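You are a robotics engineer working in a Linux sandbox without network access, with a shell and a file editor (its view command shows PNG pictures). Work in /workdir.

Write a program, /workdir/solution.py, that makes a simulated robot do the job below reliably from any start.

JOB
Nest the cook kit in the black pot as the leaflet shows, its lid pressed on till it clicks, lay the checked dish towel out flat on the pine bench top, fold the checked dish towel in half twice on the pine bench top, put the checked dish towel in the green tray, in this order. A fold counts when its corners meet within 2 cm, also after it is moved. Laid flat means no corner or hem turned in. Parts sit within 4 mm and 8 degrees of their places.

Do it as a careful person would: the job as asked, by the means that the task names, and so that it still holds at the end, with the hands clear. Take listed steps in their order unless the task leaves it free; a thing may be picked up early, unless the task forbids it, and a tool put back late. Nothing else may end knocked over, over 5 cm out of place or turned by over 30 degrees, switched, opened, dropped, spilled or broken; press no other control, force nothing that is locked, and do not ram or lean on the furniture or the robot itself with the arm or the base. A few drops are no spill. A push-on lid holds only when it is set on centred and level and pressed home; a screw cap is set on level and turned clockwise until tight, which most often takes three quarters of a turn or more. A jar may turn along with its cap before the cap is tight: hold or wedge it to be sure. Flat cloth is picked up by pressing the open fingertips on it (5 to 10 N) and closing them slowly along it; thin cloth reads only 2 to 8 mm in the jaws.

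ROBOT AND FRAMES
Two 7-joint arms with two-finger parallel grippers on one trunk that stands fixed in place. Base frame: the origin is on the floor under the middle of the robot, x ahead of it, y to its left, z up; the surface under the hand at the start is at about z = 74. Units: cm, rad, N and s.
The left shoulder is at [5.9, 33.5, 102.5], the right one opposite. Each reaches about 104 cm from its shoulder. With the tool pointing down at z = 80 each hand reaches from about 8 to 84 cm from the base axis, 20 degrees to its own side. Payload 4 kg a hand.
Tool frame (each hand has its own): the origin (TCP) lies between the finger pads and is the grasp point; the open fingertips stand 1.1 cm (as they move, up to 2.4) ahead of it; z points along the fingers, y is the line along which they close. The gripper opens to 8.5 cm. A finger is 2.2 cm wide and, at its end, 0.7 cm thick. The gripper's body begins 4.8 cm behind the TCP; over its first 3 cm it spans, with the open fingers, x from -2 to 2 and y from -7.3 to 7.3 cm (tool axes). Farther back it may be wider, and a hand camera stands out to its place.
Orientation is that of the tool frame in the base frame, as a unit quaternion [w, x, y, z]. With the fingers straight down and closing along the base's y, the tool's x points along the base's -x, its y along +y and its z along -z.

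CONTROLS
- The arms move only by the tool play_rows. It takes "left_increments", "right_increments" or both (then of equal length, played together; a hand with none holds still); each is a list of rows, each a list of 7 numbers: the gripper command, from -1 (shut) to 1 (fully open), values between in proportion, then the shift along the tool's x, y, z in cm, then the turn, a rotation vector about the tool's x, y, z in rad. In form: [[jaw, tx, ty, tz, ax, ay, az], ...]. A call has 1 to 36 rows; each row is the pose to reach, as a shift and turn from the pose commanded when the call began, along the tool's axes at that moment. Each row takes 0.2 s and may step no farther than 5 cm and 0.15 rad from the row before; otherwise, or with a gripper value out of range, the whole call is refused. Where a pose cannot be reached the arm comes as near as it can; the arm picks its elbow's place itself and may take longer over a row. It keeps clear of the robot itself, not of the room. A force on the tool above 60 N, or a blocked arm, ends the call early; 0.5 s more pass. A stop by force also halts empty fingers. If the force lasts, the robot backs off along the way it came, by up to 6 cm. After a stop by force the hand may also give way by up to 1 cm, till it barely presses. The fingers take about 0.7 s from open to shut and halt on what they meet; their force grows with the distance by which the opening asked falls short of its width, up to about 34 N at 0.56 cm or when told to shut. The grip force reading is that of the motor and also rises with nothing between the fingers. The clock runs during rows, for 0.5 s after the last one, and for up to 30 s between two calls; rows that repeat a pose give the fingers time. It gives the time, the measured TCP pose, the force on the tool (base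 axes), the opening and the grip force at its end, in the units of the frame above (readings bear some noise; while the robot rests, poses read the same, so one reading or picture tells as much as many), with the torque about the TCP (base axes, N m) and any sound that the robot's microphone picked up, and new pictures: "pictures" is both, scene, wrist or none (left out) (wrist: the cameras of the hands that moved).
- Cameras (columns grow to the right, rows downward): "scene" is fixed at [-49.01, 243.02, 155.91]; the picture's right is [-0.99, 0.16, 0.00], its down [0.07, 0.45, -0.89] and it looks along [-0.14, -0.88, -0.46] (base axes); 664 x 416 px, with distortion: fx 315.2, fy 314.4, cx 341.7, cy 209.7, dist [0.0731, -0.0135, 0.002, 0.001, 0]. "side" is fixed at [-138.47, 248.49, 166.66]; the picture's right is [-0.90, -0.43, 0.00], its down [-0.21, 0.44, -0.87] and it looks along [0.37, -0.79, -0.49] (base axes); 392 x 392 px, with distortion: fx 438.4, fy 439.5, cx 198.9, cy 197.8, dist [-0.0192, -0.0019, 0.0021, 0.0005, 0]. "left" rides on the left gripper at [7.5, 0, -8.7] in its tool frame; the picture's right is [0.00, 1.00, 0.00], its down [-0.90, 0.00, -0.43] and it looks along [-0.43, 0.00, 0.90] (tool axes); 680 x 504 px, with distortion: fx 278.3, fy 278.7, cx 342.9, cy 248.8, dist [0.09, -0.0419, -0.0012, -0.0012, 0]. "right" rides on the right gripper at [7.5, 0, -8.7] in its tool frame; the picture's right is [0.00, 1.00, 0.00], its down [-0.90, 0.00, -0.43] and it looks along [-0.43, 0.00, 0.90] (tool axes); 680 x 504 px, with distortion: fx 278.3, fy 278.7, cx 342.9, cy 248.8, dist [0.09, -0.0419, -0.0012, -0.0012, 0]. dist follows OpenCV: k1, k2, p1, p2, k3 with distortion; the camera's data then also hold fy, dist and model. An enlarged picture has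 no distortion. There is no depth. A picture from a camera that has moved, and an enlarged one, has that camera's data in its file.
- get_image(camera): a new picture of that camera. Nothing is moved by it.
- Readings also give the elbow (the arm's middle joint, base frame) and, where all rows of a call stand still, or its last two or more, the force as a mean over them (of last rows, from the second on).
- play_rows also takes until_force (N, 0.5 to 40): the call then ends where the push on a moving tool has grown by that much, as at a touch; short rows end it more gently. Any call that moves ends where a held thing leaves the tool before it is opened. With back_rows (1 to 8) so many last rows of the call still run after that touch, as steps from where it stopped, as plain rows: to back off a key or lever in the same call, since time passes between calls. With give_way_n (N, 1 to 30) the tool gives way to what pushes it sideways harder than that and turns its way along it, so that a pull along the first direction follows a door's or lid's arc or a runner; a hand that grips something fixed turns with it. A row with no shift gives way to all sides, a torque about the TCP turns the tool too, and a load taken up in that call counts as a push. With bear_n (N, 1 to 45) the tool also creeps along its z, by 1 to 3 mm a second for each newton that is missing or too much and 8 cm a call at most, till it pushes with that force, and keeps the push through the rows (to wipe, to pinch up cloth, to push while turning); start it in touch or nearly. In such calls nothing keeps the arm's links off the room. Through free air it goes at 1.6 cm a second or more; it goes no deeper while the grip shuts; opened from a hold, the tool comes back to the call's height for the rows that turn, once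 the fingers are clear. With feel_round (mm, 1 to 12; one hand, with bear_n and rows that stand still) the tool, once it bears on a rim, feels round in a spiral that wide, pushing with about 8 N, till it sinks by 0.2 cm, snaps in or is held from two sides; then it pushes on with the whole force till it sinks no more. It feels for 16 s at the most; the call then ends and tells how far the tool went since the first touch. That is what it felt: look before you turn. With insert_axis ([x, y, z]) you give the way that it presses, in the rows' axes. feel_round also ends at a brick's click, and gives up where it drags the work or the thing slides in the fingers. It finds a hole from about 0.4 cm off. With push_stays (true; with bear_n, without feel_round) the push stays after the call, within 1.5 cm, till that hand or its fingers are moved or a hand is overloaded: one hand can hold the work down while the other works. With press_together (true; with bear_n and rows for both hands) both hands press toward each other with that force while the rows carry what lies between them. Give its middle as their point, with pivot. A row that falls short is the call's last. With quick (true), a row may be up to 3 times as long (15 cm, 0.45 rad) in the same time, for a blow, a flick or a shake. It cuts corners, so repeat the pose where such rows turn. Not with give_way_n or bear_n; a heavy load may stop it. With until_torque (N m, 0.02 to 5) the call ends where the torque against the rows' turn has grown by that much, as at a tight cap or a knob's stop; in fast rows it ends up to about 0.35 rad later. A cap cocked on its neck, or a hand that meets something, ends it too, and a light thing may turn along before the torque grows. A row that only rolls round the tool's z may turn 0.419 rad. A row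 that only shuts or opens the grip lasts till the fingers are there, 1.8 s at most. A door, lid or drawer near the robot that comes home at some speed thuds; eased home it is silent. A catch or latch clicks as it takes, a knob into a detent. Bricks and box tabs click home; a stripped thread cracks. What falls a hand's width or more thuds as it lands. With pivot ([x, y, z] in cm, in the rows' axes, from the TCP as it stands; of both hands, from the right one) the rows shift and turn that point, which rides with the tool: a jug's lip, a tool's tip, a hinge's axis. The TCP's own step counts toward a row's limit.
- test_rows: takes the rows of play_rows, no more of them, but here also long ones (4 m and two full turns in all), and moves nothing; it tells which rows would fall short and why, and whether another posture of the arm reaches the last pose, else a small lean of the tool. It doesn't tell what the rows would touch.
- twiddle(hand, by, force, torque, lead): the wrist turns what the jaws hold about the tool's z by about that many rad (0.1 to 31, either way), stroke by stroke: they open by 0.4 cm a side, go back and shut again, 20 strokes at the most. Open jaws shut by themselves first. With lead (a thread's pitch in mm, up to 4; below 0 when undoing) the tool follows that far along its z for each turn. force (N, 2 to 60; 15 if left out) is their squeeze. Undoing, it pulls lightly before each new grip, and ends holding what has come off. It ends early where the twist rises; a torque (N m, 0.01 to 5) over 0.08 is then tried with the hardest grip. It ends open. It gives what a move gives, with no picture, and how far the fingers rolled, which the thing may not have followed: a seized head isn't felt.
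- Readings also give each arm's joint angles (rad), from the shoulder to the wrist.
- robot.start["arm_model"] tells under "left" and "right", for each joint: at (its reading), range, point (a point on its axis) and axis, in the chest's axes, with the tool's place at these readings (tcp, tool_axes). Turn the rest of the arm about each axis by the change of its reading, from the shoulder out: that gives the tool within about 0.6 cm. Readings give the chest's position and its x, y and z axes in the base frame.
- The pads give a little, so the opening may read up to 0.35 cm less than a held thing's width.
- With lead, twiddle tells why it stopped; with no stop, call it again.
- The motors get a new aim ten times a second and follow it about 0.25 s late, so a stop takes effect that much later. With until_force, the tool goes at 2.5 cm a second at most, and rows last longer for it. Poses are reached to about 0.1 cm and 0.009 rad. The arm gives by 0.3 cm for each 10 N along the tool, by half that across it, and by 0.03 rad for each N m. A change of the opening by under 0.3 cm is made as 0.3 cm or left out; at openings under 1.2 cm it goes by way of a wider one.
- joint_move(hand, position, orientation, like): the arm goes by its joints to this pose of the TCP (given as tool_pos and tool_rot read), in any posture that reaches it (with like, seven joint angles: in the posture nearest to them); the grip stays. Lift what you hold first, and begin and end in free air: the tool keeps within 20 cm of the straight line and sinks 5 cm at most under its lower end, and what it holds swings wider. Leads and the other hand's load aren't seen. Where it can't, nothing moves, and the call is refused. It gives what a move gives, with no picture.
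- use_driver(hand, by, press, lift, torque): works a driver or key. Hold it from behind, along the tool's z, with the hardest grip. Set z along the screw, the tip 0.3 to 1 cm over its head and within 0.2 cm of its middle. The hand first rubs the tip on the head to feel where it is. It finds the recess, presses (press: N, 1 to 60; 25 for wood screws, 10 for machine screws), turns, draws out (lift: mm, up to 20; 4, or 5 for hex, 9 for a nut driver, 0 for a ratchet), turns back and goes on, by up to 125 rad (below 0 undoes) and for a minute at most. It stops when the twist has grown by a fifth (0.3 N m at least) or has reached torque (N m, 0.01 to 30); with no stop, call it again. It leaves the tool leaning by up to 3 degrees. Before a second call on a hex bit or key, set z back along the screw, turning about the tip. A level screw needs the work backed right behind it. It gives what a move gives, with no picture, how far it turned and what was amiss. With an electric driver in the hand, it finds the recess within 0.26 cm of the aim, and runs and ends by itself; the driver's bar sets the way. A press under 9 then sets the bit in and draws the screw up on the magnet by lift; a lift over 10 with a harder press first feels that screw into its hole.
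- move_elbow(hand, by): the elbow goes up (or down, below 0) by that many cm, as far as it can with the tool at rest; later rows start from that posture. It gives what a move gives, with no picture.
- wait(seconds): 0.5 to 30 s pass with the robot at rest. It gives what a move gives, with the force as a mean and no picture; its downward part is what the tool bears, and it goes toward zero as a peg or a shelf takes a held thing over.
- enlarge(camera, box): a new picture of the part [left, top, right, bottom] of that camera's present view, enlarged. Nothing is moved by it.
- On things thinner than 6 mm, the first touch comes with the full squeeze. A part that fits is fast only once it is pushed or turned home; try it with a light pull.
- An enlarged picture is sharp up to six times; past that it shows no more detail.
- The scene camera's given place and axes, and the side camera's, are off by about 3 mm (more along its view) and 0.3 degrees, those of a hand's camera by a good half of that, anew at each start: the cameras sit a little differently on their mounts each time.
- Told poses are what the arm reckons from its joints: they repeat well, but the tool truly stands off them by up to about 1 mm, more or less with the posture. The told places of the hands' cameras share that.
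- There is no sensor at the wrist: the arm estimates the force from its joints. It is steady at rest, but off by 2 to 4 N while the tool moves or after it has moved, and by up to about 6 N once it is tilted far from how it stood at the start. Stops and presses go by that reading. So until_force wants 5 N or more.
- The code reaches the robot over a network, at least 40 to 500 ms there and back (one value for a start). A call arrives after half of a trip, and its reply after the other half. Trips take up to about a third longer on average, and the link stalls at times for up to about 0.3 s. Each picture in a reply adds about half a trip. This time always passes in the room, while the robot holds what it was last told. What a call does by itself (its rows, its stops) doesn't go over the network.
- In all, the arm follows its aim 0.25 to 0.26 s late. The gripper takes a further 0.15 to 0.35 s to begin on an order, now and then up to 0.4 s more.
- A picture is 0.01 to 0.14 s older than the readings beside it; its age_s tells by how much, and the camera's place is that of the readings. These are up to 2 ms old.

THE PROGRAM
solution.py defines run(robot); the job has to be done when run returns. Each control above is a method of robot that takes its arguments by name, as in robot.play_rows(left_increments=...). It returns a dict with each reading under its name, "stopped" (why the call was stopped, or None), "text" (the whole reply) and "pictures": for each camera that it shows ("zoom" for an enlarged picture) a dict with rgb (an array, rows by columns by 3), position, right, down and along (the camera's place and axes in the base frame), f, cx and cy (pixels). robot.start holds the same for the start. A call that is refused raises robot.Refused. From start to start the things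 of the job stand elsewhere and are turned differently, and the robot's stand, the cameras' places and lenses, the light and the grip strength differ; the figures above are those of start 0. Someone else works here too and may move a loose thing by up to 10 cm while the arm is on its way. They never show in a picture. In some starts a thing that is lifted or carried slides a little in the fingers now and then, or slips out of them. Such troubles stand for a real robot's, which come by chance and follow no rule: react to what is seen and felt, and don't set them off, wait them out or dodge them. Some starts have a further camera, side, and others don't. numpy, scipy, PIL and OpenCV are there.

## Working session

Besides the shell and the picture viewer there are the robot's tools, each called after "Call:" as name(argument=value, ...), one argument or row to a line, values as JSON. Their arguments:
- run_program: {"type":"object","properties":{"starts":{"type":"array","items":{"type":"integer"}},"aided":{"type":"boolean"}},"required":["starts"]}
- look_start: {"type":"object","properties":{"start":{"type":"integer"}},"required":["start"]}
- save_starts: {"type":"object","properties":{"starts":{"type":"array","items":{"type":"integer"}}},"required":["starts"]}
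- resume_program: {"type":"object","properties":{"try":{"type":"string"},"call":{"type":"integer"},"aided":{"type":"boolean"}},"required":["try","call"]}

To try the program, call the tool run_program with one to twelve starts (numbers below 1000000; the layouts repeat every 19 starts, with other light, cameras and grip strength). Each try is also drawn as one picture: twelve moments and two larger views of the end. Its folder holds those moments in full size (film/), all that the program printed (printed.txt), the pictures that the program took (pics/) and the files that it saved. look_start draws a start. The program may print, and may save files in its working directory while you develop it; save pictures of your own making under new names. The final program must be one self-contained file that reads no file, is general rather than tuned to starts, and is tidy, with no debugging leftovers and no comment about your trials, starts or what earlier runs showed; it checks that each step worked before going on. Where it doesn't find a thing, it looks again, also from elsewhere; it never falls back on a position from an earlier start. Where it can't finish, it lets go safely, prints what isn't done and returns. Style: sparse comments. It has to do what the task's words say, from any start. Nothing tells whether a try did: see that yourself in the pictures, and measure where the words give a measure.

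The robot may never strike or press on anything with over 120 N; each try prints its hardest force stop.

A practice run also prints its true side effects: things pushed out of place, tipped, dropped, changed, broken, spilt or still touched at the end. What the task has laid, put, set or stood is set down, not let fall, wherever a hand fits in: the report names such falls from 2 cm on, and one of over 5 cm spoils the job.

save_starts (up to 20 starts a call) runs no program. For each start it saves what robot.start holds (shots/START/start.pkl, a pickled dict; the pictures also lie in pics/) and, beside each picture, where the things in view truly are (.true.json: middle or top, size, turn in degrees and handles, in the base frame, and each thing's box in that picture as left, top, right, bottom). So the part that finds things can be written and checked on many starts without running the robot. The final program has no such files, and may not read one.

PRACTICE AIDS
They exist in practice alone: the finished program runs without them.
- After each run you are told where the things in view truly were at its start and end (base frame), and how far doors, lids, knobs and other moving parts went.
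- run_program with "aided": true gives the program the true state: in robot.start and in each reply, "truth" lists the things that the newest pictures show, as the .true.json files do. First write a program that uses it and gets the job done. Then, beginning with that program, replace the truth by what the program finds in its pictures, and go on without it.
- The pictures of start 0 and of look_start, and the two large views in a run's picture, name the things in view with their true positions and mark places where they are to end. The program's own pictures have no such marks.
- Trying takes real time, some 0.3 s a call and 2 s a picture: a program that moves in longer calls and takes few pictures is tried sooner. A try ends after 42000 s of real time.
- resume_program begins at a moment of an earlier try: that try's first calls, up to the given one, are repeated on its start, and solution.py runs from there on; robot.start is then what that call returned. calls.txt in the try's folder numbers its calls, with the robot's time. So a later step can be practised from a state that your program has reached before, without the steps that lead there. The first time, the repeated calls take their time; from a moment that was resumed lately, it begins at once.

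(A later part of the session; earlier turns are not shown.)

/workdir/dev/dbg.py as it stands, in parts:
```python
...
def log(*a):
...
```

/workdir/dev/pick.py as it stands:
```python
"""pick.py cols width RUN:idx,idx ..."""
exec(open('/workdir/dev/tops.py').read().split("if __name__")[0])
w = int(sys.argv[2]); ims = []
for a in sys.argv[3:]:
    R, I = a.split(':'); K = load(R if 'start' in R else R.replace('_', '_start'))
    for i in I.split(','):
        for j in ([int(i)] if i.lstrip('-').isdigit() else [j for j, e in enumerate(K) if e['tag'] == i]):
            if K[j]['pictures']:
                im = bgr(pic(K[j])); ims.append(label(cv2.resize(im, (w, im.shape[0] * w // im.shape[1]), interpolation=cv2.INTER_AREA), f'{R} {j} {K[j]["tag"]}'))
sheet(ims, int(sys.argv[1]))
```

Call:
run_program(
  starts=[148,149,150,151,152,153,154,155,156,157,158,159],
  aided=true,
)

```text
start 148: the program ran to its end; ended at 1046 s after 513 calls; force stops 0; side effects: none; picture: runs/113_start148/film.png
truly, at the start (base frame, cm): windscreen ring middle [53.2, 27.7, 77.7], turned -176.0 degrees; brass dish middle [26.8, 24.1, 75.9], turned 73.0 degrees; purple can stove middle [40.4, 24.3, 77.2], turned -15.0 degrees; orange flame cover middle [41.3, 7.5, 76.7], turned -90.0 degrees; white fuel measure middle [44.4, 15.7, 75.7], turned 4.0 degrees; billy lid middle [31.3, 10.0, 76.3], turned -90.0 degrees; checked dish towel middle [48.1, -12.0, 76.3], its own corners [[48.1, -25.3, 74.4], [43.9, -14.8, 74.1], [57.1, -3.4, 74.1], [52.9, -18.9, 74.2]], 19% lying open; pine bench top top [61.5, -20.5, 74.0], turned 90.0 degrees; camp tray top [42.0, -48.1, 74.4], turned -80.0 degrees; cook kit board middle [42.5, 16.0, 75.0], turned -90.0 degrees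; black billy pot middle [52.3, 8.8, 78.8], turned -90.0 degrees; green tray middle [42.0, -48.1, 75.5], turned -80.0 degrees
truly, at the end (base frame, cm): windscreen ring middle [52.5, 8.9, 78.0], turned -177.0 degrees; brass dish middle [52.5, 9.0, 76.2], turned 74.0 degrees; purple can stove middle [52.5, 9.0, 77.7], turned -84.0 degrees; orange flame cover middle [52.6, 9.0, 79.7], turned -90.0 degrees; billy lid middle [52.5, 8.9, 83.4], turned -90.0 degrees; checked dish towel middle [40.3, -45.8, 75.1], its own corners [[29.4, -38.6, 75.2], [30.5, -37.1, 74.5], [29.3, -37.5, 75.0], [29.6, -38.6, 74.8]], 25% lying open; pine bench top top [61.5, -20.5, 74.0], turned 90.0 degrees; camp tray top [42.0, -48.0, 74.4], turned -80.0 degrees; cook kit board middle [42.5, 16.0, 75.0], turned -90.0 degrees; black billy pot middle [52.5, 8.9, 78.8], turned -88.0 degrees
truly, parts that move: brown kit box right side turns from 90 (shut) to 0 (open) degrees: 0 at the start, 0 to 0 on the way, 0 at the end

start 149: the program ran to its end; ended at 136 s after 89 calls; force stops 0; side effects: none; picture: runs/113_start149/film.png
truly, at the start (base frame, cm): windscreen ring middle [52.5, 28.5, 77.7], turned -90.0 degrees; brass dish middle [31.8, 30.3, 75.9], turned 138.0 degrees; purple can stove middle [43.7, 30.5, 77.2], turned -90.0 degrees; orange flame cover middle [41.3, 12.5, 76.7], turned -90.0 degrees; white fuel measure middle [40.5, 21.2, 75.7], turned -90.0 degrees; billy lid middle [31.3, 15.0, 76.3], turned -90.0 degrees; checked dish towel middle [53.6, -12.5, 76.1], its own corners [[55.5, -24.9, 74.1], [49.7, -18.3, 74.1], [57.5, -1.9, 74.1], [61.3, -15.0, 75.7]], 19% lying open; pine bench top top [61.5, -15.5, 74.0], turned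 90.0 degrees; camp tray top [43.0, -43.5, 74.4], turned -80.0 degrees; black billy pot middle [52.3, 13.8, 78.8], turned -90.0 degrees; cook kit board middle [42.5, 21.0, 75.0], turned -90.0 degrees; green tray middle [43.0, -43.5, 75.5], turned -80.0 degrees
truly, at the end (base frame, cm): windscreen ring middle [52.5, 13.7, 78.0], turned -91.0 degrees; brass dish middle [52.3, 13.6, 76.2], turned 137.0 degrees; purple can stove middle [53.0, 28.5, 77.2], turned -89.0 degrees; orange flame cover middle [41.3, 12.5, 76.7], turned -90.0 degrees; white fuel measure middle [40.5, 21.2, 75.7], turned -90.0 degrees; billy lid middle [31.3, 15.0, 76.3], turned -90.0 degrees; checked dish towel middle [53.6, -12.5, 76.1], its own corners [[55.5, -24.9, 74.1], [49.7, -18.3, 74.1], [57.5, -1.9, 74.1], [61.3, -15.0, 75.7]], 19% lying open; pine bench top top [61.5, -15.5, 74.0], turned 90.0 degrees; camp tray top [43.0, -43.5, 74.4], turned -80.0 degrees; black billy pot middle [52.3, 13.7, 78.8], turned -90.0 degrees; cook kit board middle [42.5, 21.0, 75.0], turned -90.0 degrees; green tray middle [43.0, -43.5, 75.5], turned -80.0 degrees
Not done: the can stove is not nested; the towel is not laid flat, folded or put in the tray.

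start 150: the program ran to its end; ended at 1485 s after 667 calls; force stops 0; side effects: none; picture: runs/113_start150/film.png
truly, at the start (base frame, cm): windscreen ring middle [56.1, 30.0, 77.7], turned 177.0 degrees; brass dish middle [35.9, 31.3, 75.9], turned 14.0 degrees; purple can stove middle [46.5, 34.5, 77.2], turned -90.0 degrees; orange flame cover middle [46.3, 17.5, 76.7], turned -90.0 degrees; white fuel measure middle [43.6, 28.2, 75.7], turned -100.0 degrees; billy lid middle [36.3, 20.0, 76.3], turned -90.0 degrees; checked dish towel middle [52.1, -9.6, 76.3], its own corners [[54.0, -23.0, 74.1], [47.8, -13.0, 74.1], [58.4, 2.4, 74.1], [56.8, -14.5, 77.8]], 18% lying open; pine bench top top [66.5, -10.5, 74.0], turned 90.0 degrees; camp tray top [44.6, -40.5, 74.4], turned -91.0 degrees; cook kit board middle [47.5, 26.0, 75.0], turned -90.0 degrees; black billy pot middle [57.3, 18.8, 78.8], turned -90.0 degrees; green tray middle [44.6, -40.5, 75.5], turned -91.0 degrees
truly, at the end (base frame, cm): windscreen ring middle [57.6, 18.8, 78.0], turned 178.0 degrees; brass dish middle [57.4, 18.9, 76.2], turned 14.0 degrees; purple can stove middle [57.4, 19.0, 77.7], turned -89.0 degrees; orange flame cover middle [57.5, 18.9, 79.7], turned -93.0 degrees; billy lid middle [57.5, 18.8, 83.4], turned -89.0 degrees; checked dish towel middle [52.5, -11.8, 74.5], its own corners [[32.8, -25.7, 74.1], [30.5, -4.7, 74.1], [70.4, 7.1, 74.8], [75.1, -27.2, 74.4]], 80% lying open; pine bench top top [66.5, -10.5, 74.0], turned 90.0 degrees; camp tray top [44.7, -40.5, 74.4], turned -91.0 degrees; black billy pot middle [57.5, 18.8, 78.8], turned -91.0 degrees; cook kit leaflet middle [90.4, -8.5, 87.3], turned -99.0 degrees; cook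 kit board middle [47.5, 26.0, 75.0], turned -90.0 degrees
truly, parts that move: brown kit box right side turns from 90 (shut) to 0 (open) degrees: 0 at the start, 0 to 0 on the way, 0 at the end
Not done: the towel is not folded and put in the tray.

start 151: the program ran to its end; ended at 438 s after 223 calls; force stops 0; side effects: none; picture: runs/113_start151/film.png
truly, at the start (base frame, cm): windscreen ring middle [53.1, 37.2, 77.7], turned -139.0 degrees; brass dish middle [30.1, 36.0, 75.9], turned 127.0 degrees; purple can stove middle [41.5, 34.5, 77.2], turned -90.0 degrees; orange flame cover middle [41.3, 17.5, 76.7], turned -90.0 degrees; white fuel measure middle [49.1, 27.2, 75.7], turned -150.0 degrees; billy lid middle [27.4, 17.7, 76.3], turned -96.0 degrees; checked dish towel middle [52.7, -5.8, 76.5], its own corners [[53.0, -19.5, 74.1], [48.3, -8.9, 74.1], [60.0, 5.4, 74.1], [53.4, -9.5, 79.6]], 17% lying open; pine bench top top [61.5, -10.5, 74.0], turned 90.0 degrees; camp tray top [42.2, -45.6, 74.4], turned -85.0 degrees; cook kit board middle [42.5, 26.0, 75.0], turned -90.0 degrees; black billy pot middle [52.3, 18.8, 78.8], turned -90.0 degrees
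truly, at the end (base frame, cm): windscreen ring middle [52.2, 18.9, 78.0], turned -139.0 degrees; brass dish middle [52.3, 18.8, 76.2], turned 127.0 degrees; purple can stove middle [52.1, 19.0, 77.7], turned -89.0 degrees; orange flame cover middle [42.6, 22.4, 76.7], turned -86.0 degrees; white fuel measure middle [49.1, 27.2, 75.7], turned -150.0 degrees; billy lid middle [27.4, 17.7, 76.3], turned -96.0 degrees; checked dish towel middle [52.7, -5.8, 76.5], its own corners [[53.0, -19.5, 74.1], [48.3, -8.9, 74.1], [60.0, 5.4, 74.1], [53.4, -9.5, 79.6]], 17% lying open; pine bench top top [61.5, -10.5, 74.0], turned 90.0 degrees; camp tray top [42.2, -45.6, 74.4], turned -85.0 degrees; cook kit board middle [42.5, 26.0, 75.0], turned -90.0 degrees; black billy pot middle [52.2, 18.9, 78.8], turned -91.0 degrees; green tray middle [42.2, -45.6, 75.5], turned -85.0 degrees
Not done: the flame cover is not nested; the towel is not laid flat, folded or put in the tray.

start 152: the program ran to its end; ended at 1161 s after 486 calls; force stops 0; side effects: none; picture: runs/113_start152/film.png
truly, at the start (base frame, cm): windscreen ring middle [52.5, 23.5, 77.7], turned -90.0 degrees; brass dish middle [31.0, 20.2, 75.9], turned 76.0 degrees; purple can stove middle [41.5, 24.5, 77.2], turned -90.0 degrees; orange flame cover middle [41.3, 7.5, 76.7], turned -90.0 degrees; white fuel measure middle [42.2, 14.9, 75.7], turned 149.0 degrees; billy lid middle [29.2, 8.0, 76.3], turned -14.0 degrees; checked dish towel middle [44.8, -21.9, 76.7], its own corners [[47.0, -34.4, 74.1], [41.2, -24.8, 74.1], [51.6, -10.4, 74.1], [45.3, -27.0, 80.6]], 15% lying open; pine bench top top [61.5, -20.5, 74.0], turned 90.0 degrees; camp tray top [40.0, -56.0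, 74.4], turned -93.0 degrees; black billy pot middle [52.3, 8.8, 78.8], turned -90.0 degrees; cook kit board middle [42.5, 16.0, 75.0], turned -90.0 degrees; cook kit leaflet middle [90.4, -24.8, 87.3], turned -90.0 degrees
truly, at the end (base frame, cm): windscreen ring middle [52.4, 9.0, 78.0], turned -90.0 degrees; brass dish middle [52.2, 9.1, 76.2], turned 75.0 degrees; purple can stove middle [52.4, 9.1, 77.7], turned -90.0 degrees; orange flame cover middle [52.5, 9.1, 79.7], turned -89.0 degrees; billy lid middle [52.3, 9.0, 83.4], turned -14.0 degrees; checked dish towel middle [39.6, -54.6, 75.2], its own corners [[31.2, -44.2, 75.7], [31.6, -44.9, 74.5], [31.4, -44.3, 74.6], [30.8, -44.3, 74.6]], 24% lying open; pine bench top top [61.5, -20.5, 74.0], turned 90.0 degrees; camp tray top [40.1, -56.2, 74.4], turned -93.0 degrees; cook kit board middle [42.5, 16.0, 75.0], turned -90.0 degrees; black billy pot middle [52.3, 9.0, 78.8], turned -90.0 degrees
truly, parts that move: brown kit box right side turns from 90 (shut) to 0 (open) degrees: 0 at the start, 0 to 0 on the way, 0 at the end; brown kit box right front ear turns from 90 (shut) to 0 (open) degrees: -0 at the start, -0 to -0 on the way, -0 at the end

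start 153: the program ran to its end; ended at 1444 s after 636 calls; force stops 0; side effects: none; picture: runs/113_start153/film.png
truly, at the start (base frame, cm): windscreen ring middle [57.5, 28.5, 77.7], turned -90.0 degrees; brass dish middle [34.9, 32.8, 75.9], turned -20.0 degrees; purple can stove middle [45.6, 30.7, 77.2], turned 144.0 degrees; orange flame cover middle [46.3, 12.5, 76.7], turned -90.0 degrees; white fuel measure middle [48.4, 20.1, 75.7], turned -54.0 degrees; billy lid middle [34.9, 14.5, 76.3], turned 75.0 degrees; checked dish towel middle [60.3, -8.7, 76.5], its own corners [[59.9, -23.6, 74.1], [56.1, -12.4, 74.1], [66.7, 2.9, 74.1], [69.9, -8.1, 74.1]], 18% lying open; pine bench top top [66.5, -15.5, 74.0], turned 90.0 degrees; camp tray top [47.2, -41.7, 74.4], turned -77.0 degrees; cook kit board middle [47.5, 21.0, 75.0], turned -90.0 degrees; black billy pot middle [57.3, 13.8, 78.8], turned -90.0 degrees; green tray middle [47.2, -41.7, 75.5], turned -77.0 degrees
truly, at the end (base frame, cm): windscreen ring middle [57.4, 13.6, 78.0], turned -90.0 degrees; brass dish middle [57.6, 13.7, 76.2], turned -21.0 degrees; purple can stove middle [57.4, 13.6, 77.7], turned 144.0 degrees; orange flame cover middle [57.5, 13.6, 79.7], turned -90.0 degrees; billy lid middle [57.4, 13.6, 83.4], turned 75.0 degrees; checked dish towel middle [51.9, -15.5, 74.7], its own corners [[29.6, -0.2, 74.3], [35.4, -24.0, 75.7], [71.0, -31.3, 74.4], [72.6, -2.3, 74.1]], 68% lying open; pine bench top top [66.5, -15.5, 74.0], turned 90.0 degrees; camp tray top [47.0, -41.7, 74.4], turned -77.0 degrees; black billy pot middle [57.4, 13.6, 78.8], turned -90.0 degrees; cook kit leaflet middle [91.9, -15.1, 87.3], turned -103.0 degrees;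 cook kit board middle [47.5, 21.0, 75.0], turned -90.0 degrees; three-armed rotor middle [66.7, 2.0, 42.8], turned -90.0 degrees
truly, parts that move: brown kit box right side turns from 90 (shut) to 0 (open) degrees: 0 at the start, 0 to 0 on the way, 0 at the end
Not done: the towel is not folded and put in the tray.

start 154: the program ran to its end; ended at 125 s after 68 calls; force stops 0; side effects: none; picture: runs/113_start154/film.png
truly, at the start (base frame, cm): windscreen ring middle [62.1, 37.1, 77.7], turned 12.0 degrees; brass dish middle [39.5, 33.6, 75.9], turned -15.0 degrees; purple can stove middle [49.2, 33.9, 77.2], turned -1.0 degrees; orange flame cover middle [51.3, 17.5, 76.7], turned -90.0 degrees; white fuel measure middle [50.5, 26.2, 75.7], turned -90.0 degrees; billy lid middle [38.7, 18.7, 76.3], turned -70.0 degrees; checked dish towel middle [64.3, -3.9, 76.7], its own corners [[66.2, -17.4, 74.1], [61.7, -7.4, 74.1], [70.6, 8.5, 74.1], [61.5, -8.9, 80.5]], 15% lying open; pine bench top top [71.5, -10.5, 74.0], turned 90.0 degrees; camp tray top [49.8, -48.4, 74.4], turned -88.0 degrees; cook kit board middle [52.5, 26.0, 75.0], turned -90.0 degrees; black billy pot middle [62.3, 18.8, 78.8], turned -90.0 degrees
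truly, at the end (base frame, cm): windscreen ring middle [62.2, 18.9, 78.0], turned 12.0 degrees; brass dish middle [41.3, 30.3, 75.9], turned -15.0 degrees; purple can stove middle [49.2, 33.9, 77.2], turned -1.0 degrees; orange flame cover middle [51.3, 17.5, 76.7], turned -90.0 degrees; white fuel measure middle [50.5, 26.2, 75.7], turned -90.0 degrees; billy lid middle [38.7, 18.7, 76.3], turned -70.0 degrees; checked dish towel middle [64.3, -3.9, 76.7], its own corners [[66.2, -17.4, 74.1], [61.7, -7.4, 74.1], [70.6, 8.5, 74.1], [61.5, -8.9, 80.5]], 15% lying open; pine bench top top [71.5, -10.5, 74.0], turned 90.0 degrees; camp tray top [49.8, -48.4, 74.4], turned -88.0 degrees; black billy pot middle [62.2, 18.9, 78.8], turned -90.0 degrees; cook kit board middle [52.5, 26.0, 75.0], turned -90.0 degrees; green tray middle [49.8, -48.4, 75.5], turned -88.0 degrees
Not done: the pot is not found; the towel is not laid flat, folded or put in the tray.

start 155: the program ran to its end; ended at 1449 s after 673 calls; force stops 0; side effects: none; picture: runs/113_start155/film.png
truly, at the start (base frame, cm): windscreen ring middle [52.5, 42.3, 77.7], turned -74.0 degrees; brass dish middle [31.9, 36.5, 75.9], turned 26.0 degrees; purple can stove middle [41.5, 39.5, 77.2], turned -90.0 degrees; orange flame cover middle [41.3, 22.5, 76.7], turned -90.0 degrees; white fuel measure middle [41.5, 33.3, 75.7], turned -104.0 degrees; billy lid middle [31.3, 25.0, 76.3], turned -90.0 degrees; checked dish towel middle [49.6, -0.3, 76.9], its own corners [[50.0, -13.4, 74.1], [46.1, -2.9, 74.1], [57.1, 9.4, 74.1], [47.3, -5.6, 80.5]], 15% lying open; pine bench top top [61.5, -5.5, 74.0], turned 90.0 degrees; camp tray top [41.5, -42.3, 74.4], turned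 -98.0 degrees; black billy pot middle [52.3, 23.8, 78.8], turned -90.0 degrees; cook kit board middle [42.5, 31.0, 75.0], turned -90.0 degrees
truly, at the end (base frame, cm): windscreen ring middle [52.4, 23.8, 78.0], turned -74.0 degrees; brass dish middle [52.5, 23.8, 76.2], turned 24.0 degrees; purple can stove middle [52.5, 23.8, 77.7], turned -109.0 degrees; orange flame cover middle [52.4, 23.9, 79.7], turned -90.0 degrees; billy lid middle [52.4, 23.8, 83.4], turned -90.0 degrees; checked dish towel middle [58.0, -5.8, 74.7], its own corners [[57.7, 4.6, 75.7], [43.9, 3.0, 75.2], [60.9, -34.1, 74.7], [49.7, -8.1, 74.1]], 43% lying open; pine bench top top [61.5, -5.5, 74.0], turned 90.0 degrees; camp tray top [41.3, -42.3, 74.4], turned -98.0 degrees; black billy pot middle [52.4, 23.8, 78.8], turned -90.0 degrees; cook kit board middle [42.5, 31.0, 75.0], turned -90.0 degrees; cook kit leaflet middle [86.8, -5.0, 87.3], turned -91.0 degrees
truly, parts that move: brown kit box right side turns from 90 (shut) to 0 (open) degrees: 0 at the start, 0 to 0 on the way, 0 at the end; brown kit box right front ear turns from 90 (shut) to 0 (open) degrees: -0 at the start, -0 to -0 on the way, -0 at the end
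Not done: the towel is not folded and put in the tray.

start 156: the program ran to its end; ended at 1472 s after 661 calls; force stops 0; side effects: none; picture: runs/113_start156/film.png
truly, at the start (base frame, cm): windscreen ring middle [56.3, 25.7, 77.7], turned -166.0 degrees; brass dish middle [33.0, 25.8, 75.9], turned -19.0 degrees; purple can stove middle [46.5, 24.5, 77.2], turned -90.0 degrees; orange flame cover middle [46.3, 7.5, 76.7], turned -90.0 degrees; white fuel measure middle [46.9, 17.6, 75.7], turned 73.0 degrees; billy lid middle [36.3, 10.0, 76.3], turned -90.0 degrees; checked dish towel middle [53.0, -13.7, 76.3], its own corners [[53.5, -26.6, 74.1], [48.2, -18.0, 74.1], [60.7, -5.3, 74.1], [63.2, -14.0, 74.7]], 17% lying open; pine bench top top [66.5, -20.5, 74.0], turned 90.0 degrees; camp tray top [48.4, -55.3, 74.4], turned -91.0 degrees; cook kit board middle [47.5, 16.0, 75.0], turned -90.0 degrees; black billy pot middle [57.3, 8.8, 78.8], turned -90.0 degrees
truly, at the end (base frame, cm): windscreen ring middle [57.2, 8.5, 78.0], turned -165.0 degrees; brass dish middle [57.3, 8.4, 76.2], turned -18.0 degrees; purple can stove middle [57.2, 8.5, 77.7], turned -153.0 degrees; orange flame cover middle [57.3, 8.4, 79.7], turned -90.0 degrees; billy lid middle [57.2, 8.5, 83.4], turned -90.0 degrees; checked dish towel middle [51.3, -21.6, 74.3], its own corners [[66.9, -42.7, 75.2], [33.2, -40.5, 74.6], [35.7, -0.1, 74.1], [69.4, -2.3, 74.1]], 89% lying open; pine bench top top [66.5, -20.5, 74.0], turned 90.0 degrees; camp tray top [48.6, -55.1, 74.4], turned -91.0 degrees; black billy pot middle [57.2, 8.5, 78.8], turned -91.0 degrees; cook kit leaflet middle [89.9, -19.3, 87.3], turned -77.0 degrees; cook kit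 board middle [47.5, 16.0, 75.0], turned -90.0 degrees; spacer sleeve middle [52.5, -4.5, 44.8], turned -90.0 degrees; three-armed rotor middle [66.7, -3.0, 42.8], turned -90.0 degrees
truly, parts that move: brown kit box right front ear turns from 90 (shut) to 0 (open) degrees: -0 at the start, -0 to -0 on the way, -0 at the end; brown kit box back wall turns from 90 (shut) to 0 (open) degrees: -0 at the start, -0 to -0 on the way, -0 at the end
Not done: the towel is not folded and put in the tray.

start 157: the program ran to its end; ended at 1420 s after 695 calls; force stops 0; side effects: none; picture: runs/113_start157/film.png
truly, at the start (base frame, cm): windscreen ring middle [51.1, 27.0, 77.7], turned -4.0 degrees; brass dish middle [27.6, 26.5, 75.9], turned 163.0 degrees; purple can stove middle [41.5, 29.5, 77.2], turned -90.0 degrees; orange flame cover middle [41.3, 12.5, 76.7], turned -90.0 degrees; white fuel measure middle [40.5, 21.2, 75.7], turned -90.0 degrees; billy lid middle [31.3, 15.0, 76.3], turned -90.0 degrees; checked dish towel middle [56.9, -13.4, 76.3], its own corners [[56.5, -27.1, 74.1], [52.6, -17.2, 74.1], [62.1, 0.4, 74.1], [63.4, -16.8, 74.6]], 19% lying open; camp tray top [41.6, -48.5, 74.4], turned -73.0 degrees; black billy pot middle [52.3, 13.8, 78.8], turned -90.0 degrees; cook kit board middle [42.5, 21.0, 75.0], turned -90.0 degrees
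truly, at the end (base frame, cm): windscreen ring middle [52.5, 13.9, 78.0], turned -5.0 degrees; brass dish middle [52.5, 13.8, 76.2], turned 162.0 degrees; purple can stove middle [52.6, 13.9, 77.7], turned -110.0 degrees; orange flame cover middle [52.6, 13.9, 79.7], turned -90.0 degrees; billy lid middle [52.5, 13.9, 83.4], turned -90.0 degrees; checked dish towel middle [40.6, -8.8, 75.9], its own corners [[40.4, -21.2, 74.1], [46.2, -11.1, 74.1], [41.9, -1.4, 74.1], [50.4, -9.5, 74.1]], 17% lying open; pine bench top top [61.5, -15.5, 74.0], turned 90.0 degrees; camp tray top [41.7, -48.6, 74.4], turned -73.0 degrees; black billy pot middle [52.5, 13.9, 78.8], turned -91.0 degrees; cook kit board middle [42.5, 21.0, 75.0], turned -90.0 degrees
truly, parts that move: brown kit box right side turns from 90 (shut) to 0 (open) degrees: 0 at the start, 0 to 0 on the way, 0 at the end
Not done: the towel is not folded and put in the tray.

start 158: the program ran to its end; ended at 1607 s after 719 calls; force stops 0; side effects: none; picture: runs/113_start158/film.png
truly, at the start (base frame, cm): windscreen ring middle [52.2, 21.5, 77.7], turned -166.0 degrees; brass dish middle [29.2, 27.1, 75.9], turned 143.0 degrees; purple can stove middle [41.5, 24.5, 77.2], turned -90.0 degrees; orange flame cover middle [41.3, 7.5, 76.7], turned -90.0 degrees; white fuel measure middle [40.5, 16.2, 75.7], turned -90.0 degrees; billy lid middle [31.3, 10.0, 76.3], turned -90.0 degrees; checked dish towel middle [52.2, -15.7, 76.6], its own corners [[53.8, -29.5, 74.1], [48.5, -17.6, 74.1], [58.5, -6.3, 74.1], [48.2, -20.0, 77.8]], 16% lying open; pine bench top top [61.5, -20.5, 74.0], turned 90.0 degrees; camp tray top [43.7, -54.5, 74.4], turned -82.0 degrees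; cook kit board middle [42.5, 16.0, 75.0], turned -90.0 degrees; black billy pot middle [52.3, 8.8, 78.8], turned -90.0 degrees; cook kit leaflet middle [88.7, -26.7, 87.3], turned -91.0 degrees; green tray middle [43.7, -54.5, 75.5], turned -82.0 degrees
truly, at the end (base frame, cm): windscreen ring middle [52.1, 8.6, 78.0], turned -166.0 degrees; brass dish middle [52.0, 8.7, 76.2], turned 144.0 degrees; purple can stove middle [52.1, 8.6, 77.7], turned -91.0 degrees; orange flame cover middle [52.3, 8.5, 79.7], turned -91.0 degrees; billy lid middle [52.2, 8.6, 83.4], turned -90.0 degrees; checked dish towel middle [42.2, -52.7, 75.2], its own corners [[31.1, -45.5, 74.5], [32.8, -45.1, 76.6], [31.6, -45.8, 75.8], [31.5, -45.2, 74.9]], 24% lying open; pine bench top top [61.5, -20.5, 74.0], turned 90.0 degrees; camp tray top [43.7, -54.5, 74.4], turned -82.0 degrees; cook kit board middle [42.5, 16.0, 75.0], turned -90.0 degrees; black billy pot middle [52.2, 8.6, 78.8], turned -91.0 degrees
truly, parts that move: brown kit box right side turns from 90 (shut) to 0 (open) degrees: 0 at the start, 0 to 0 on the way, 0 at the end

start 159: the program ran to its end; ended at 1201 s after 626 calls; force stops 0; side effects: none; picture: runs/113_start159/film.png
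truly, at the start (base frame, cm): windscreen ring middle [58.7, 28.0, 77.7], turned 85.0 degrees; brass dish middle [32.7, 22.3, 75.9], turned -146.0 degrees; purple can stove middle [47.5, 27.5, 77.2], turned -131.0 degrees; orange flame cover middle [46.3, 7.5, 76.7], turned -90.0 degrees; white fuel measure middle [46.7, 13.9, 75.7], turned 114.0 degrees; billy lid middle [36.3, 10.0, 76.3], turned -90.0 degrees; checked dish towel middle [57.9, -19.1, 76.8], its own corners [[60.9, -33.4, 74.1], [54.5, -24.3, 74.1], [62.0, -7.5, 74.1], [57.9, -24.0, 81.0]], 16% lying open; pine bench top top [66.5, -20.5, 74.0], turned 90.0 degrees; camp tray top [46.7, -57.7, 74.4], turned -91.0 degrees; cook kit board middle [47.5, 16.0, 75.0], turned -90.0 degrees; black billy pot middle [57.3, 8.8, 78.8], turned -90.0 degrees
truly, at the end (base frame, cm): windscreen ring middle [57.5, 9.0, 78.0], turned 83.0 degrees; brass dish middle [57.4, 9.1, 76.2], turned -147.0 degrees; purple can stove middle [57.4, 9.0, 77.7], turned -132.0 degrees; orange flame cover middle [57.6, 9.0, 79.7], turned -90.0 degrees; billy lid middle [57.5, 9.0, 83.4], turned -90.0 degrees; checked dish towel middle [45.6, -55.2, 74.8], its own corners [[36.9, -46.1, 75.6], [37.2, -46.7, 74.5], [35.5, -45.4, 75.1], [36.9, -46.1, 75.1]], 27% lying open; pine bench top top [66.5, -20.5, 74.0], turned 90.0 degrees; camp tray top [46.9, -57.8, 74.4], turned -91.0 degrees; cook kit board middle [47.5, 16.0, 75.0], turned -90.0 degrees; black billy pot middle [57.5, 9.0, 78.8], turned -91.0 degrees
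truly, parts that move: brown kit box right side turns from 90 (shut) to 0 (open) degrees: 0 at the start, 0 to 0 on the way, 0 at the end
```

```bash
cd /workdir; cat > dev/story.py <<'E'
import glob,re,sys
for f in sorted(glob.glob('/workdir/runs/%s*/log.txt'%sys.argv[1])):
    out=[]; last=None
    for l in open(f):
        t=re.match(r'\[(\d+) (\d+)s',l); t=int(t.group(2)) if t else 0
        if 'pinched' in l: last=l.split('pinched')[1].split(); last=''.join(x.split('/')[0] for x in last)
        if ' span ' in l: out.append('s%.0f'%float(l.split()[-1]))
        if 'UPSET' in l: out.append('U:'+l.split('UPSET')[1].strip()[:14].replace(' ','_'))
        if ']   lay ' in l: w=l.split('lay')[1].split(); out.append('L%s%s'%(w[0],'+' if float(w[1])>0 else '-'))
        if 'state towel' in l: out.append('(%s)'%l.split(' top')[0].split()[-1][-3:])
        if '  faults' in l: w=l.split('faults')[1].split(); out.append('f%d/%.2f'%(int(w[0])+2*int(w[1]),max(eval('['+l.split('[')[-1]))))
        if 'RESULT pleat' in l: out.append('P')
        if 'RESULT square' in l: out.append('Q'+l.split()[-1][:3])
        if '] mounts' in l: out.append('FLAT@%d'%t)
        if 'kit ok' in l: out.append('kit@%d'%t)
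        if 'RESULT fan' in l: out.append('fan'+l.split('fan ')[1].split(']')[0].replace(' ','')+']')
        if 'RESULT checked' in l: out.append('chk'+l.split('max')[1].split()[0])
        if 'SUCCESS' in l: out.append('OK@%d'%t)
    print(f[-11:-8],' '.join(out))
E
python3 dev/story.py 113; ls -la runs/113_start149; for r in 149 154; do echo == $r; tail -22 runs/113_start$r/log.txt | cut -c1-200; done; echo == 151; sed -n '/locate flame/,$p' runs/113_start151/log.txt | head -40 | cut -c1-200
```

```text
148 kit@193 (.19) s43 s50 L0+ (.86) L1+ (.86) L0+ (.99) f1/0.31 P (.96) f0/0.25 P U:out_of_reach (.96) f0/0.25 U:stopped_in_row (.21) s49 L1+ (.84) L0+ (.98) f0/0.14 FLAT@852 fan[0.5,0.7] chk1.6 fan[0.3,1.1] chk2.1 OK@1027
149 
150 kit@345 (.18) s50 L0+ (.98) f0/0.13 Q1.1 (.00) f0/0.12 FLAT@611 fan[0.75,0.3] chk1.2 fan[1.35,0.95] chk1.7 OK@812 U:again (.18) s30 U:stopped_in_row (.19) s30 s50 L0+ (.93) f7/0.43 P (.97) f0/0.25 P U:out_of_reach (.97) f0/0.25 L1+ (.96) f1/0.31 P (.91) f1/0.31 L0+
151 
152 kit@228 (.15) s40 s42 s49 U:no_free_corner (.19) s46 L1+ (.86) f37/0.49 L0+ (.97) f0/0.18 P (.98) f0/0.25 L1+ (.98) f0/0.12 FLAT@925 fan[0.25,0.15] chk1.5 fan[0.4,0.25] chk1.4 OK@1136
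153 kit@209 (.18) s45 U:stopped_in_row (.20) s36 s50 L1+ (.89) f26/0.43 L0+ (.97) f0/0.12 Q1.6 (.99) f0/0.25 P (.98) f0/0.25 L1+ (.94) f15/0.12 L0+ (.98) f0/0.21 P (.98) f0/0.13 FLAT@949 U:not_quartered (.25) U:not_in_view (.18) U:not_in_view (.14) U:not_in_view (.16) s42 s50 L0+
154 
155 kit@191 (.15) s50 U:None (.23) s44 s50 L1+ (.90) f16/0.49 L0+ (.98) f0/0.25 P (.00) f0/0.25 L1+ (.96) f7/0.43 P (.98) f3/0.10 FLAT@804 U:not_quartered (.26) s35 s50 L1+ (.93) f13/0.43 P (.96) f0/0.13 Q2.8 (.99) f0/0.13 FLAT@1144 fan[1.75,0.3] chk3.0 U:not_quartered (.26) s40 s42 s44 L1+
156 kit@223 (.17) s49 L0+ (.96) f6/0.25 P (.98) f3/0.25 P U:out_of_reach (.98) f5/0.31 L1+ (.98) f0/0.10 FLAT@578 fan[1.7,1.1] chk2.3 U:not_quartered (.26) U:not_in_view (.15) s50 L1+ (.97) f0/0.11 FLAT@906 fan[1.8,1.15] chk2.0 U:not_quartered (.26) s39 s50 L0+ (.98) f0/0.17 P (.98) f0/0.25 U:missed (.94) f1/0.23 P (.98) f0/0.25 P (.99) f0/0.25 L1+
157 kit@193 (.19) s50 L1+ (.97) f0/0.12 Q2.1 (.99) f0/0.11 FLAT@447 fan[0.3,0.45] chk1.1 fan[0.35,0.65] chk1.6 OK@629 U:again (.18) s50 L1+ (.98) f0/0.13 Q1.7 (.99) f0/0.12 FLAT@876 fan[0.8,0.1] chk2.4 U:missed (.25) U:not_in_view (.18) U:not_in_view (.17) U:not_in_view (.15) U:not_in_view (.18) U:not_in_view
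158 kit@209 (.16) s50 L1+ (.97) f1/0.31 P (.95) f1/0.31 L1+ (.96) f5/0.37 P (.92) f5/0.37 L1- (.96) f2/0.21 P U:out_of_reach (.96) f2/0.19 FLAT@669 fan[0.65,0.1] chk2.4 fan[1.7,0.35] chk3.6 OK@899 U:again (.19) s42 s46 L0+ (.70) L0- (.70) L1+ (.97) f0/0.14 Q0.7 (.98) f0/0.13 FLAT@1393 fan[0.75,0.2] chk2.5 fan[1.55,0.2] chk2.6 OK@1587
159 kit@248 (.16) s45 s44 s50 L1+ (.98) f0/0.10 Q1.9 (.00) f0/0.09 FLAT@606 fan[1.0,0.5] chk1.3 fan[1.25,0.5] chk1.4 OK@786 U:again (.18) s45 L1+ (.96) f0/0.11 Q1.0 (.97) f0/0.12 FLAT@1005 fan[1.25,0.5] chk1.5 fan[1.45,0.85] chk2.2 OK@1183
total 6432
drwxr-xr-x   4 agent agent    4096 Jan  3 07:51 .
drwxr-xr-x 193 agent agent    4096 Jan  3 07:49 ..
-rw-r--r--   1 agent agent    1797 Jan  1  1970 calls.txt
drwxr-xr-x   2 agent agent    4096 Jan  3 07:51 film
-rw-r--r--   1 agent agent 1620814 Jan  1  1970 film.png
-rw-r--r--   1 agent agent 4826522 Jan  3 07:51 keep.pkl
-rw-r--r--   1 agent agent    1590 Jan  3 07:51 log.txt
drwxr-xr-x   2 agent agent    4096 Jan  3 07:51 pics
-rw-r--r--   1 agent agent      94 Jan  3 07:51 printed.txt
-rw-r--r--   1 agent agent  102901 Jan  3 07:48 solution.py
== 149
[15 34s p6]   hover [-0.15, 0.01] 0.70 true [0.12, -0.04] yaw 2.94 [0.0, 0.0]
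[20 40s p7]   holds [-0.35, 0.0] 0.46 true [0.12, -0.06] 0.14
[22 42s p8]   pot [-0.12, 0.02] 0.77 true [0.04, -0.02]
[24 43s p9]   holds [-0.31, 0.05] 0.61 true [0.17, -0.1] 0.16
[27 51s p9]   lowered 0.09
[31 55s p10]   inspect pot [-0.02, 0.06] part [0.06, -0.02] 0.81 true [0.2, 0.0] 0.00 dish [0.0, 0.0] [-20.5, 16.6]
[33 58s p11] locate brass dish [-0.1, 0.04] 0.72 74.90 0.94
[36 63s p12]   hover [-0.12, 0.0] 0.62 true [0.1, -0.04] yaw 2.92 [0.0, 0.0]
[41 68s p13]   holds [-0.25, 0.07] 0.52 true [-0.01, -0.04] 0.10
[43 70s p14]   pot [-0.06, 0.02] 0.60 true [0.02, -0.06]
[45 72s p15]   holds [-0.2, 0.07] 0.52 true [0.14, 0.0] 0.19
[47 77s p15]   lowered 1.92
[52 82s p16]   inspect pot [0.01, 0.06] part [-0.07, -0.13] 0.81 true [0.0, -0.1] 0.00 dish [-0.07, -0.13] [0.0, -0.1]
[54 84s p17] locate can stove [-0.12, 0.06] 0.84 74.90 0.93
[57 88s p18]   hover [-0.12, 0.04] 0.73 true [0.12, -0.06] yaw 2.86 [0.0, 0.0]
[61 93s p18]   width 3.80 0.00
[62 94s p18]    !! stopped in row 1 (left hand): the held thing left the tool; the commanded pose is now the measured one
[67 103s p19]   inspect pot [0.01, 0.06] part [0.15, -1.2] 0.37 true [0.7, 14.8] -0.45 dish [-0.07, -0.13] [0.0, -0.1]
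[69 106s p20] locate can stove [-18.97, -7.53] 0.14 74.90 0.00
[75 115s p23] locate can stove [-0.13, 0.11] 0.74 74.00 0.07
[79 122s p25] locate can stove [-0.11, 0.07] 0.75 74.00 0.03
[85 131s p28] locate can stove [-0.11, 0.08] 0.74 74.00 0.02
== 154
[12 34s p5] locate windscreen ring [-0.09, 0.1] 0.66 74.90 0.93
[15 38s p6]   hover [-0.23, 0.04] 0.66 true [0.09, -0.1] yaw 3.01 [0.0, 0.0]
[20 44s p7]   holds [-0.35, 0.06] 0.53 true [-0.03, -0.02] 0.14
[22 47s p8]   pot [-0.05, 0.0] 0.77 true [0.04, -0.12]
[24 49s p9]   holds [-0.39, 0.05] 0.66 true [-0.01, -0.05] 0.15
[28 58s p9]   lowered 0.18
[32 63s p10]   inspect pot [0.02, 0.06] part [-0.06, -0.02] 0.84 true [0.0, 0.0] 0.00 dish [0.0, 0.0] [-22.7, 14.7]
[34 66s p11] locate brass dish [-0.16, 0.1] 0.67 74.90 0.92
[37 72s p12]   hover [-0.49, -0.77] 0.16 true [2.06, -3.7] yaw 2.85 [0.0, 0.0]
[40 76s p13] locate brass dish [-1.34, 1.18] 0.22 74.90 0.22
[44 84s p15] locate brass dish [-0.17, 0.12] 0.68 74.90 0.92
[47 89s p16]   hover [0.13, -0.04] 0.63 true [0.17, -0.12] yaw 2.95 [0.0, 0.0]
[52 96s p17]   holds [-0.05, -0.02] 0.65 true [0.12, -0.11] 0.06
[54 98s p18]   pot [0.03, -1.09] 0.62 true [0.06, -1.12]
== 151
[72 150s p21] locate flame cover [-0.16, 0.1] 0.58 74.90 0.88
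[75 155s p22]   hover [-0.48, -0.6] 0.16 true [1.56, 4.8] yaw 2.72 [0.0, 0.0]
[78 160s p23] locate flame cover [-11.18, -13.18] 0.09 74.90 0.00
[82 168s p25] locate flame cover [-0.12, 0.16] 0.59 74.90 0.88
[85 174s p26]   hover [-0.14, 0.13] 0.48 true [0.12, -0.16] yaw 2.35 [0.0, 0.0]
[89 182s p26]   width 1.41 42.70
[91 183s p27]   pot [-0.96, -1.05] 0.64 true [-0.84, -1.12]
[101 202s p30] locate flame cover [-0.18, 0.07] 0.58 74.90 0.88
[104 209s p31]   hover [-0.13, 0.14] 0.48 true [0.18, -0.07] yaw 2.25 [0.0, 0.0]
[108 217s p31]   width 1.41 43.10
[110 219s p32]   pot [-0.29, -1.07] 0.66 true [-0.19, -1.11]
[120 239s p35] locate flame cover [-0.19, 0.08] 0.58 74.90 0.88
[123 245s p36]   hover [-0.14, 0.16] 0.49 true [0.19, -0.08] yaw 2.25 [0.0, 0.0]
[127 253s p36]   width 1.41 42.30
[129 255s p37]   pot [-0.29, -1.06] 0.67 true [-0.19, -1.11]
[139 275s p40] locate flame cover [-0.17, 0.08] 0.59 74.90 0.89
[142 281s p41]   hover [-0.14, 0.13] 0.48 true [0.17, -0.08] yaw 2.25 [0.0, 0.0]
[146 289s p41]   width 1.41 42.70
[148 291s p42]   pot [-0.35, -1.05] 0.66 true [-0.23, -1.11]
[158 311s p45] locate flame cover [-0.13, 0.14] 0.58 74.90 0.88
[161 317s p46]   hover [-0.13, 0.14] 0.48 true [0.13, -0.14] yaw 2.25 [0.0, 0.0]
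[165 326s p46]   width 1.41 31.80
[167 328s p47]   pot [-0.3, -1.05] 0.67 true [-0.18, -1.09]
[181 356s p52] locate flame cover [-0.16, 0.16] 0.58 74.90 0.88
[184 361s p53]   hover [-0.15, 0.12] 0.48 true [0.16, -0.16] yaw 2.25 [0.0, 0.0]
[188 370s p53]   width 1.41 42.50
[190 371s p54]   pot [-0.34, -1.0] 0.66 true [-0.22, -1.06]
[204 400s p59] locate flame cover [-0.16, 0.1] 0.58 74.90 0.88
[207 406s p60]   hover [-0.15, 0.12] 0.48 true [0.16, -0.1] yaw 2.25 [0.0, 0.0]
[211 415s p60]   width 1.41 42.80
[213 416s p61]   pot [-0.36, -1.06] 0.67 true [-0.25, -1.1]
[223 437s p64] locate flame cover [-0.12, 0.13] 0.58 74.90 0.88
```

```bash
cd /workdir && python3 dev/pick.py 4 440 113_149:18,21,22,23 113_154:14,18,19,20 113_151:24,27,28,29; sed -n '1,/kit ok/p' runs/113_start150/log.txt | cut -c1-150 | sed -n 14,60p; tail -5 runs/113_start154/calls.txt
```

```text
[57 101s p16]   inspect pot [0.05, 0.14] part [0.04, -0.02] 0.84 true [0.0, 0.0] 0.00 dish [0.0, 0.0] [-21.5, 12.4]
[59 104s p17] locate brass dish [0.1, 0.11] 0.69 74.90 0.94
[62 110s p18]   hover [0.0, -0.04] 0.63 true [-0.1, -0.11] yaw 2.97 [0.0, 0.0]
[67 118s p19]   holds [-0.12, 0.0] 0.67 true [-0.04, -0.08] 0.09
[69 121s p20]   pot [-0.01, -0.01] 0.63 true [-0.05, -0.14]
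[71 123s p21]   holds [-0.16, 0.07] 0.61 true [-0.08, -0.07] 0.17
[72 127s p21]   lowered 2.02
[77 133s p22]   inspect pot [0.06, 0.19] part [0.08, 0.06] 0.79 true [0.0, 0.1] 0.00 dish [0.08, 0.06] [0.0, 0.1]
[79 136s p23] locate can stove [0.04, 0.13] 0.85 74.90 0.93
[82 140s p24]   hover [-0.09, -0.01] 0.72 true [-0.04, -0.13] yaw 2.97 [0.0, 0.0]
[84 144s p24] RESULT weak grip 4.67 6.00
[85 150s p24] RESULT weak grip 4.67 4.40
[88 160s p24]   width 4.67 4.60
[90 162s p25]   pot [-0.04, 0.0] 0.66 true [-0.06, -0.19]
[91 164s p25]   width 4.67 4.00
[93 169s p25]   lowered -0.05
[97 174s p26]   inspect pot [0.09, 0.17] part [-0.04, 0.13] 0.89 true [0.0, 0.2] 0.05 dish [0.09, 0.06] [0.0, 0.1]
[99 177s p27] locate flame cover [0.06, 0.18] 0.63 74.90 0.90
[102 182s p28]   hover [-0.52, 0.02] 0.23 true [-0.16, 5.62] yaw 2.77 [0.0, 0.0]
[105 185s p29] locate flame cover [-9.34, -14.45] 0.06 74.90 0.00
[109 191s p31] locate flame cover [0.02, 0.16] 0.65 74.90 0.91
[112 196s p32]   hover [-0.2, -0.08] 0.53 true [-0.02, -0.16] yaw 3.20 [0.0, 0.0]
[116 203s p32]   width 1.34 20.60
[118 204s p33]   pot [-0.09, 0.03] 0.63 true [-0.12, -0.14]
[119 206s p33]   width 1.34 20.70
[121 211s p33]   lowered 0.12
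[125 216s p34]   inspect pot [0.04, 0.18] part [-0.02, 0.07] 0.80 true [0.0, 0.1] 0.00 dish [0.09, 0.06] [0.0, 0.1]
[127 218s p35] locate fuel measure [0.05, 0.11] 0.79 74.90 0.96
[130 224s p36]   hover [-0.02, -0.01] 0.74 true [-0.05, -0.11] yaw 3.00 [0.0, 0.0]
[132 232s p36] RESULT weak grip 2.75 5.20
[133 239s p36] RESULT weak grip 2.75 5.60
[136 245s p36]   width 2.75 19.80
[138 247s p37]   pot [0.02, -0.06] 0.72 true [-0.04, -0.18]
[139 248s p37]   width 2.75 19.70
[141 252s p37]   lowered 0.05
[145 257s p38]   inspect pot [0.04, 0.18] part [-0.11, 0.09] 0.67 true [-0.1, 0.1] 0.00 dish [0.09, 0.06] [0.0, 0.1]
[147 260s p39] locate lid [0.08, 0.08] 0.61 74.90 0.82
[150 265s p40]   hover [-0.02, 0.0] 0.57 true [-0.08, -0.08] yaw 2.83 [0.0, 0.0]
[154 272s p40]   width 2.18 20.10
[156 274s p41]   pot [0.0, -0.02] 0.57 true [-0.04, -0.18]
[157 276s p41]   width 2.18 21.50
[159 279s p41]   lid 0.54 [0.0, 0.0] 82.10
[162 283s p41]   lid 0.54 [0.0, 0.1] 82.10
[165 286s p41]   lid 0.53 [-0.1, 0.0] 82.10
[168 290s p41]   lid 0.53 [0.0, 0.0] 82.10
[171 294s p41]   lid 0.54 [0.0, 0.0] 82.10
[174 298s p41]   lid 0.51 [0.0, 0.0] 82.10
64 117.4 s get_image
65 121.2 s play_rows
66 121.4 s get_image
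67 124.5 s play_rows
68 124.7 s get_image
```

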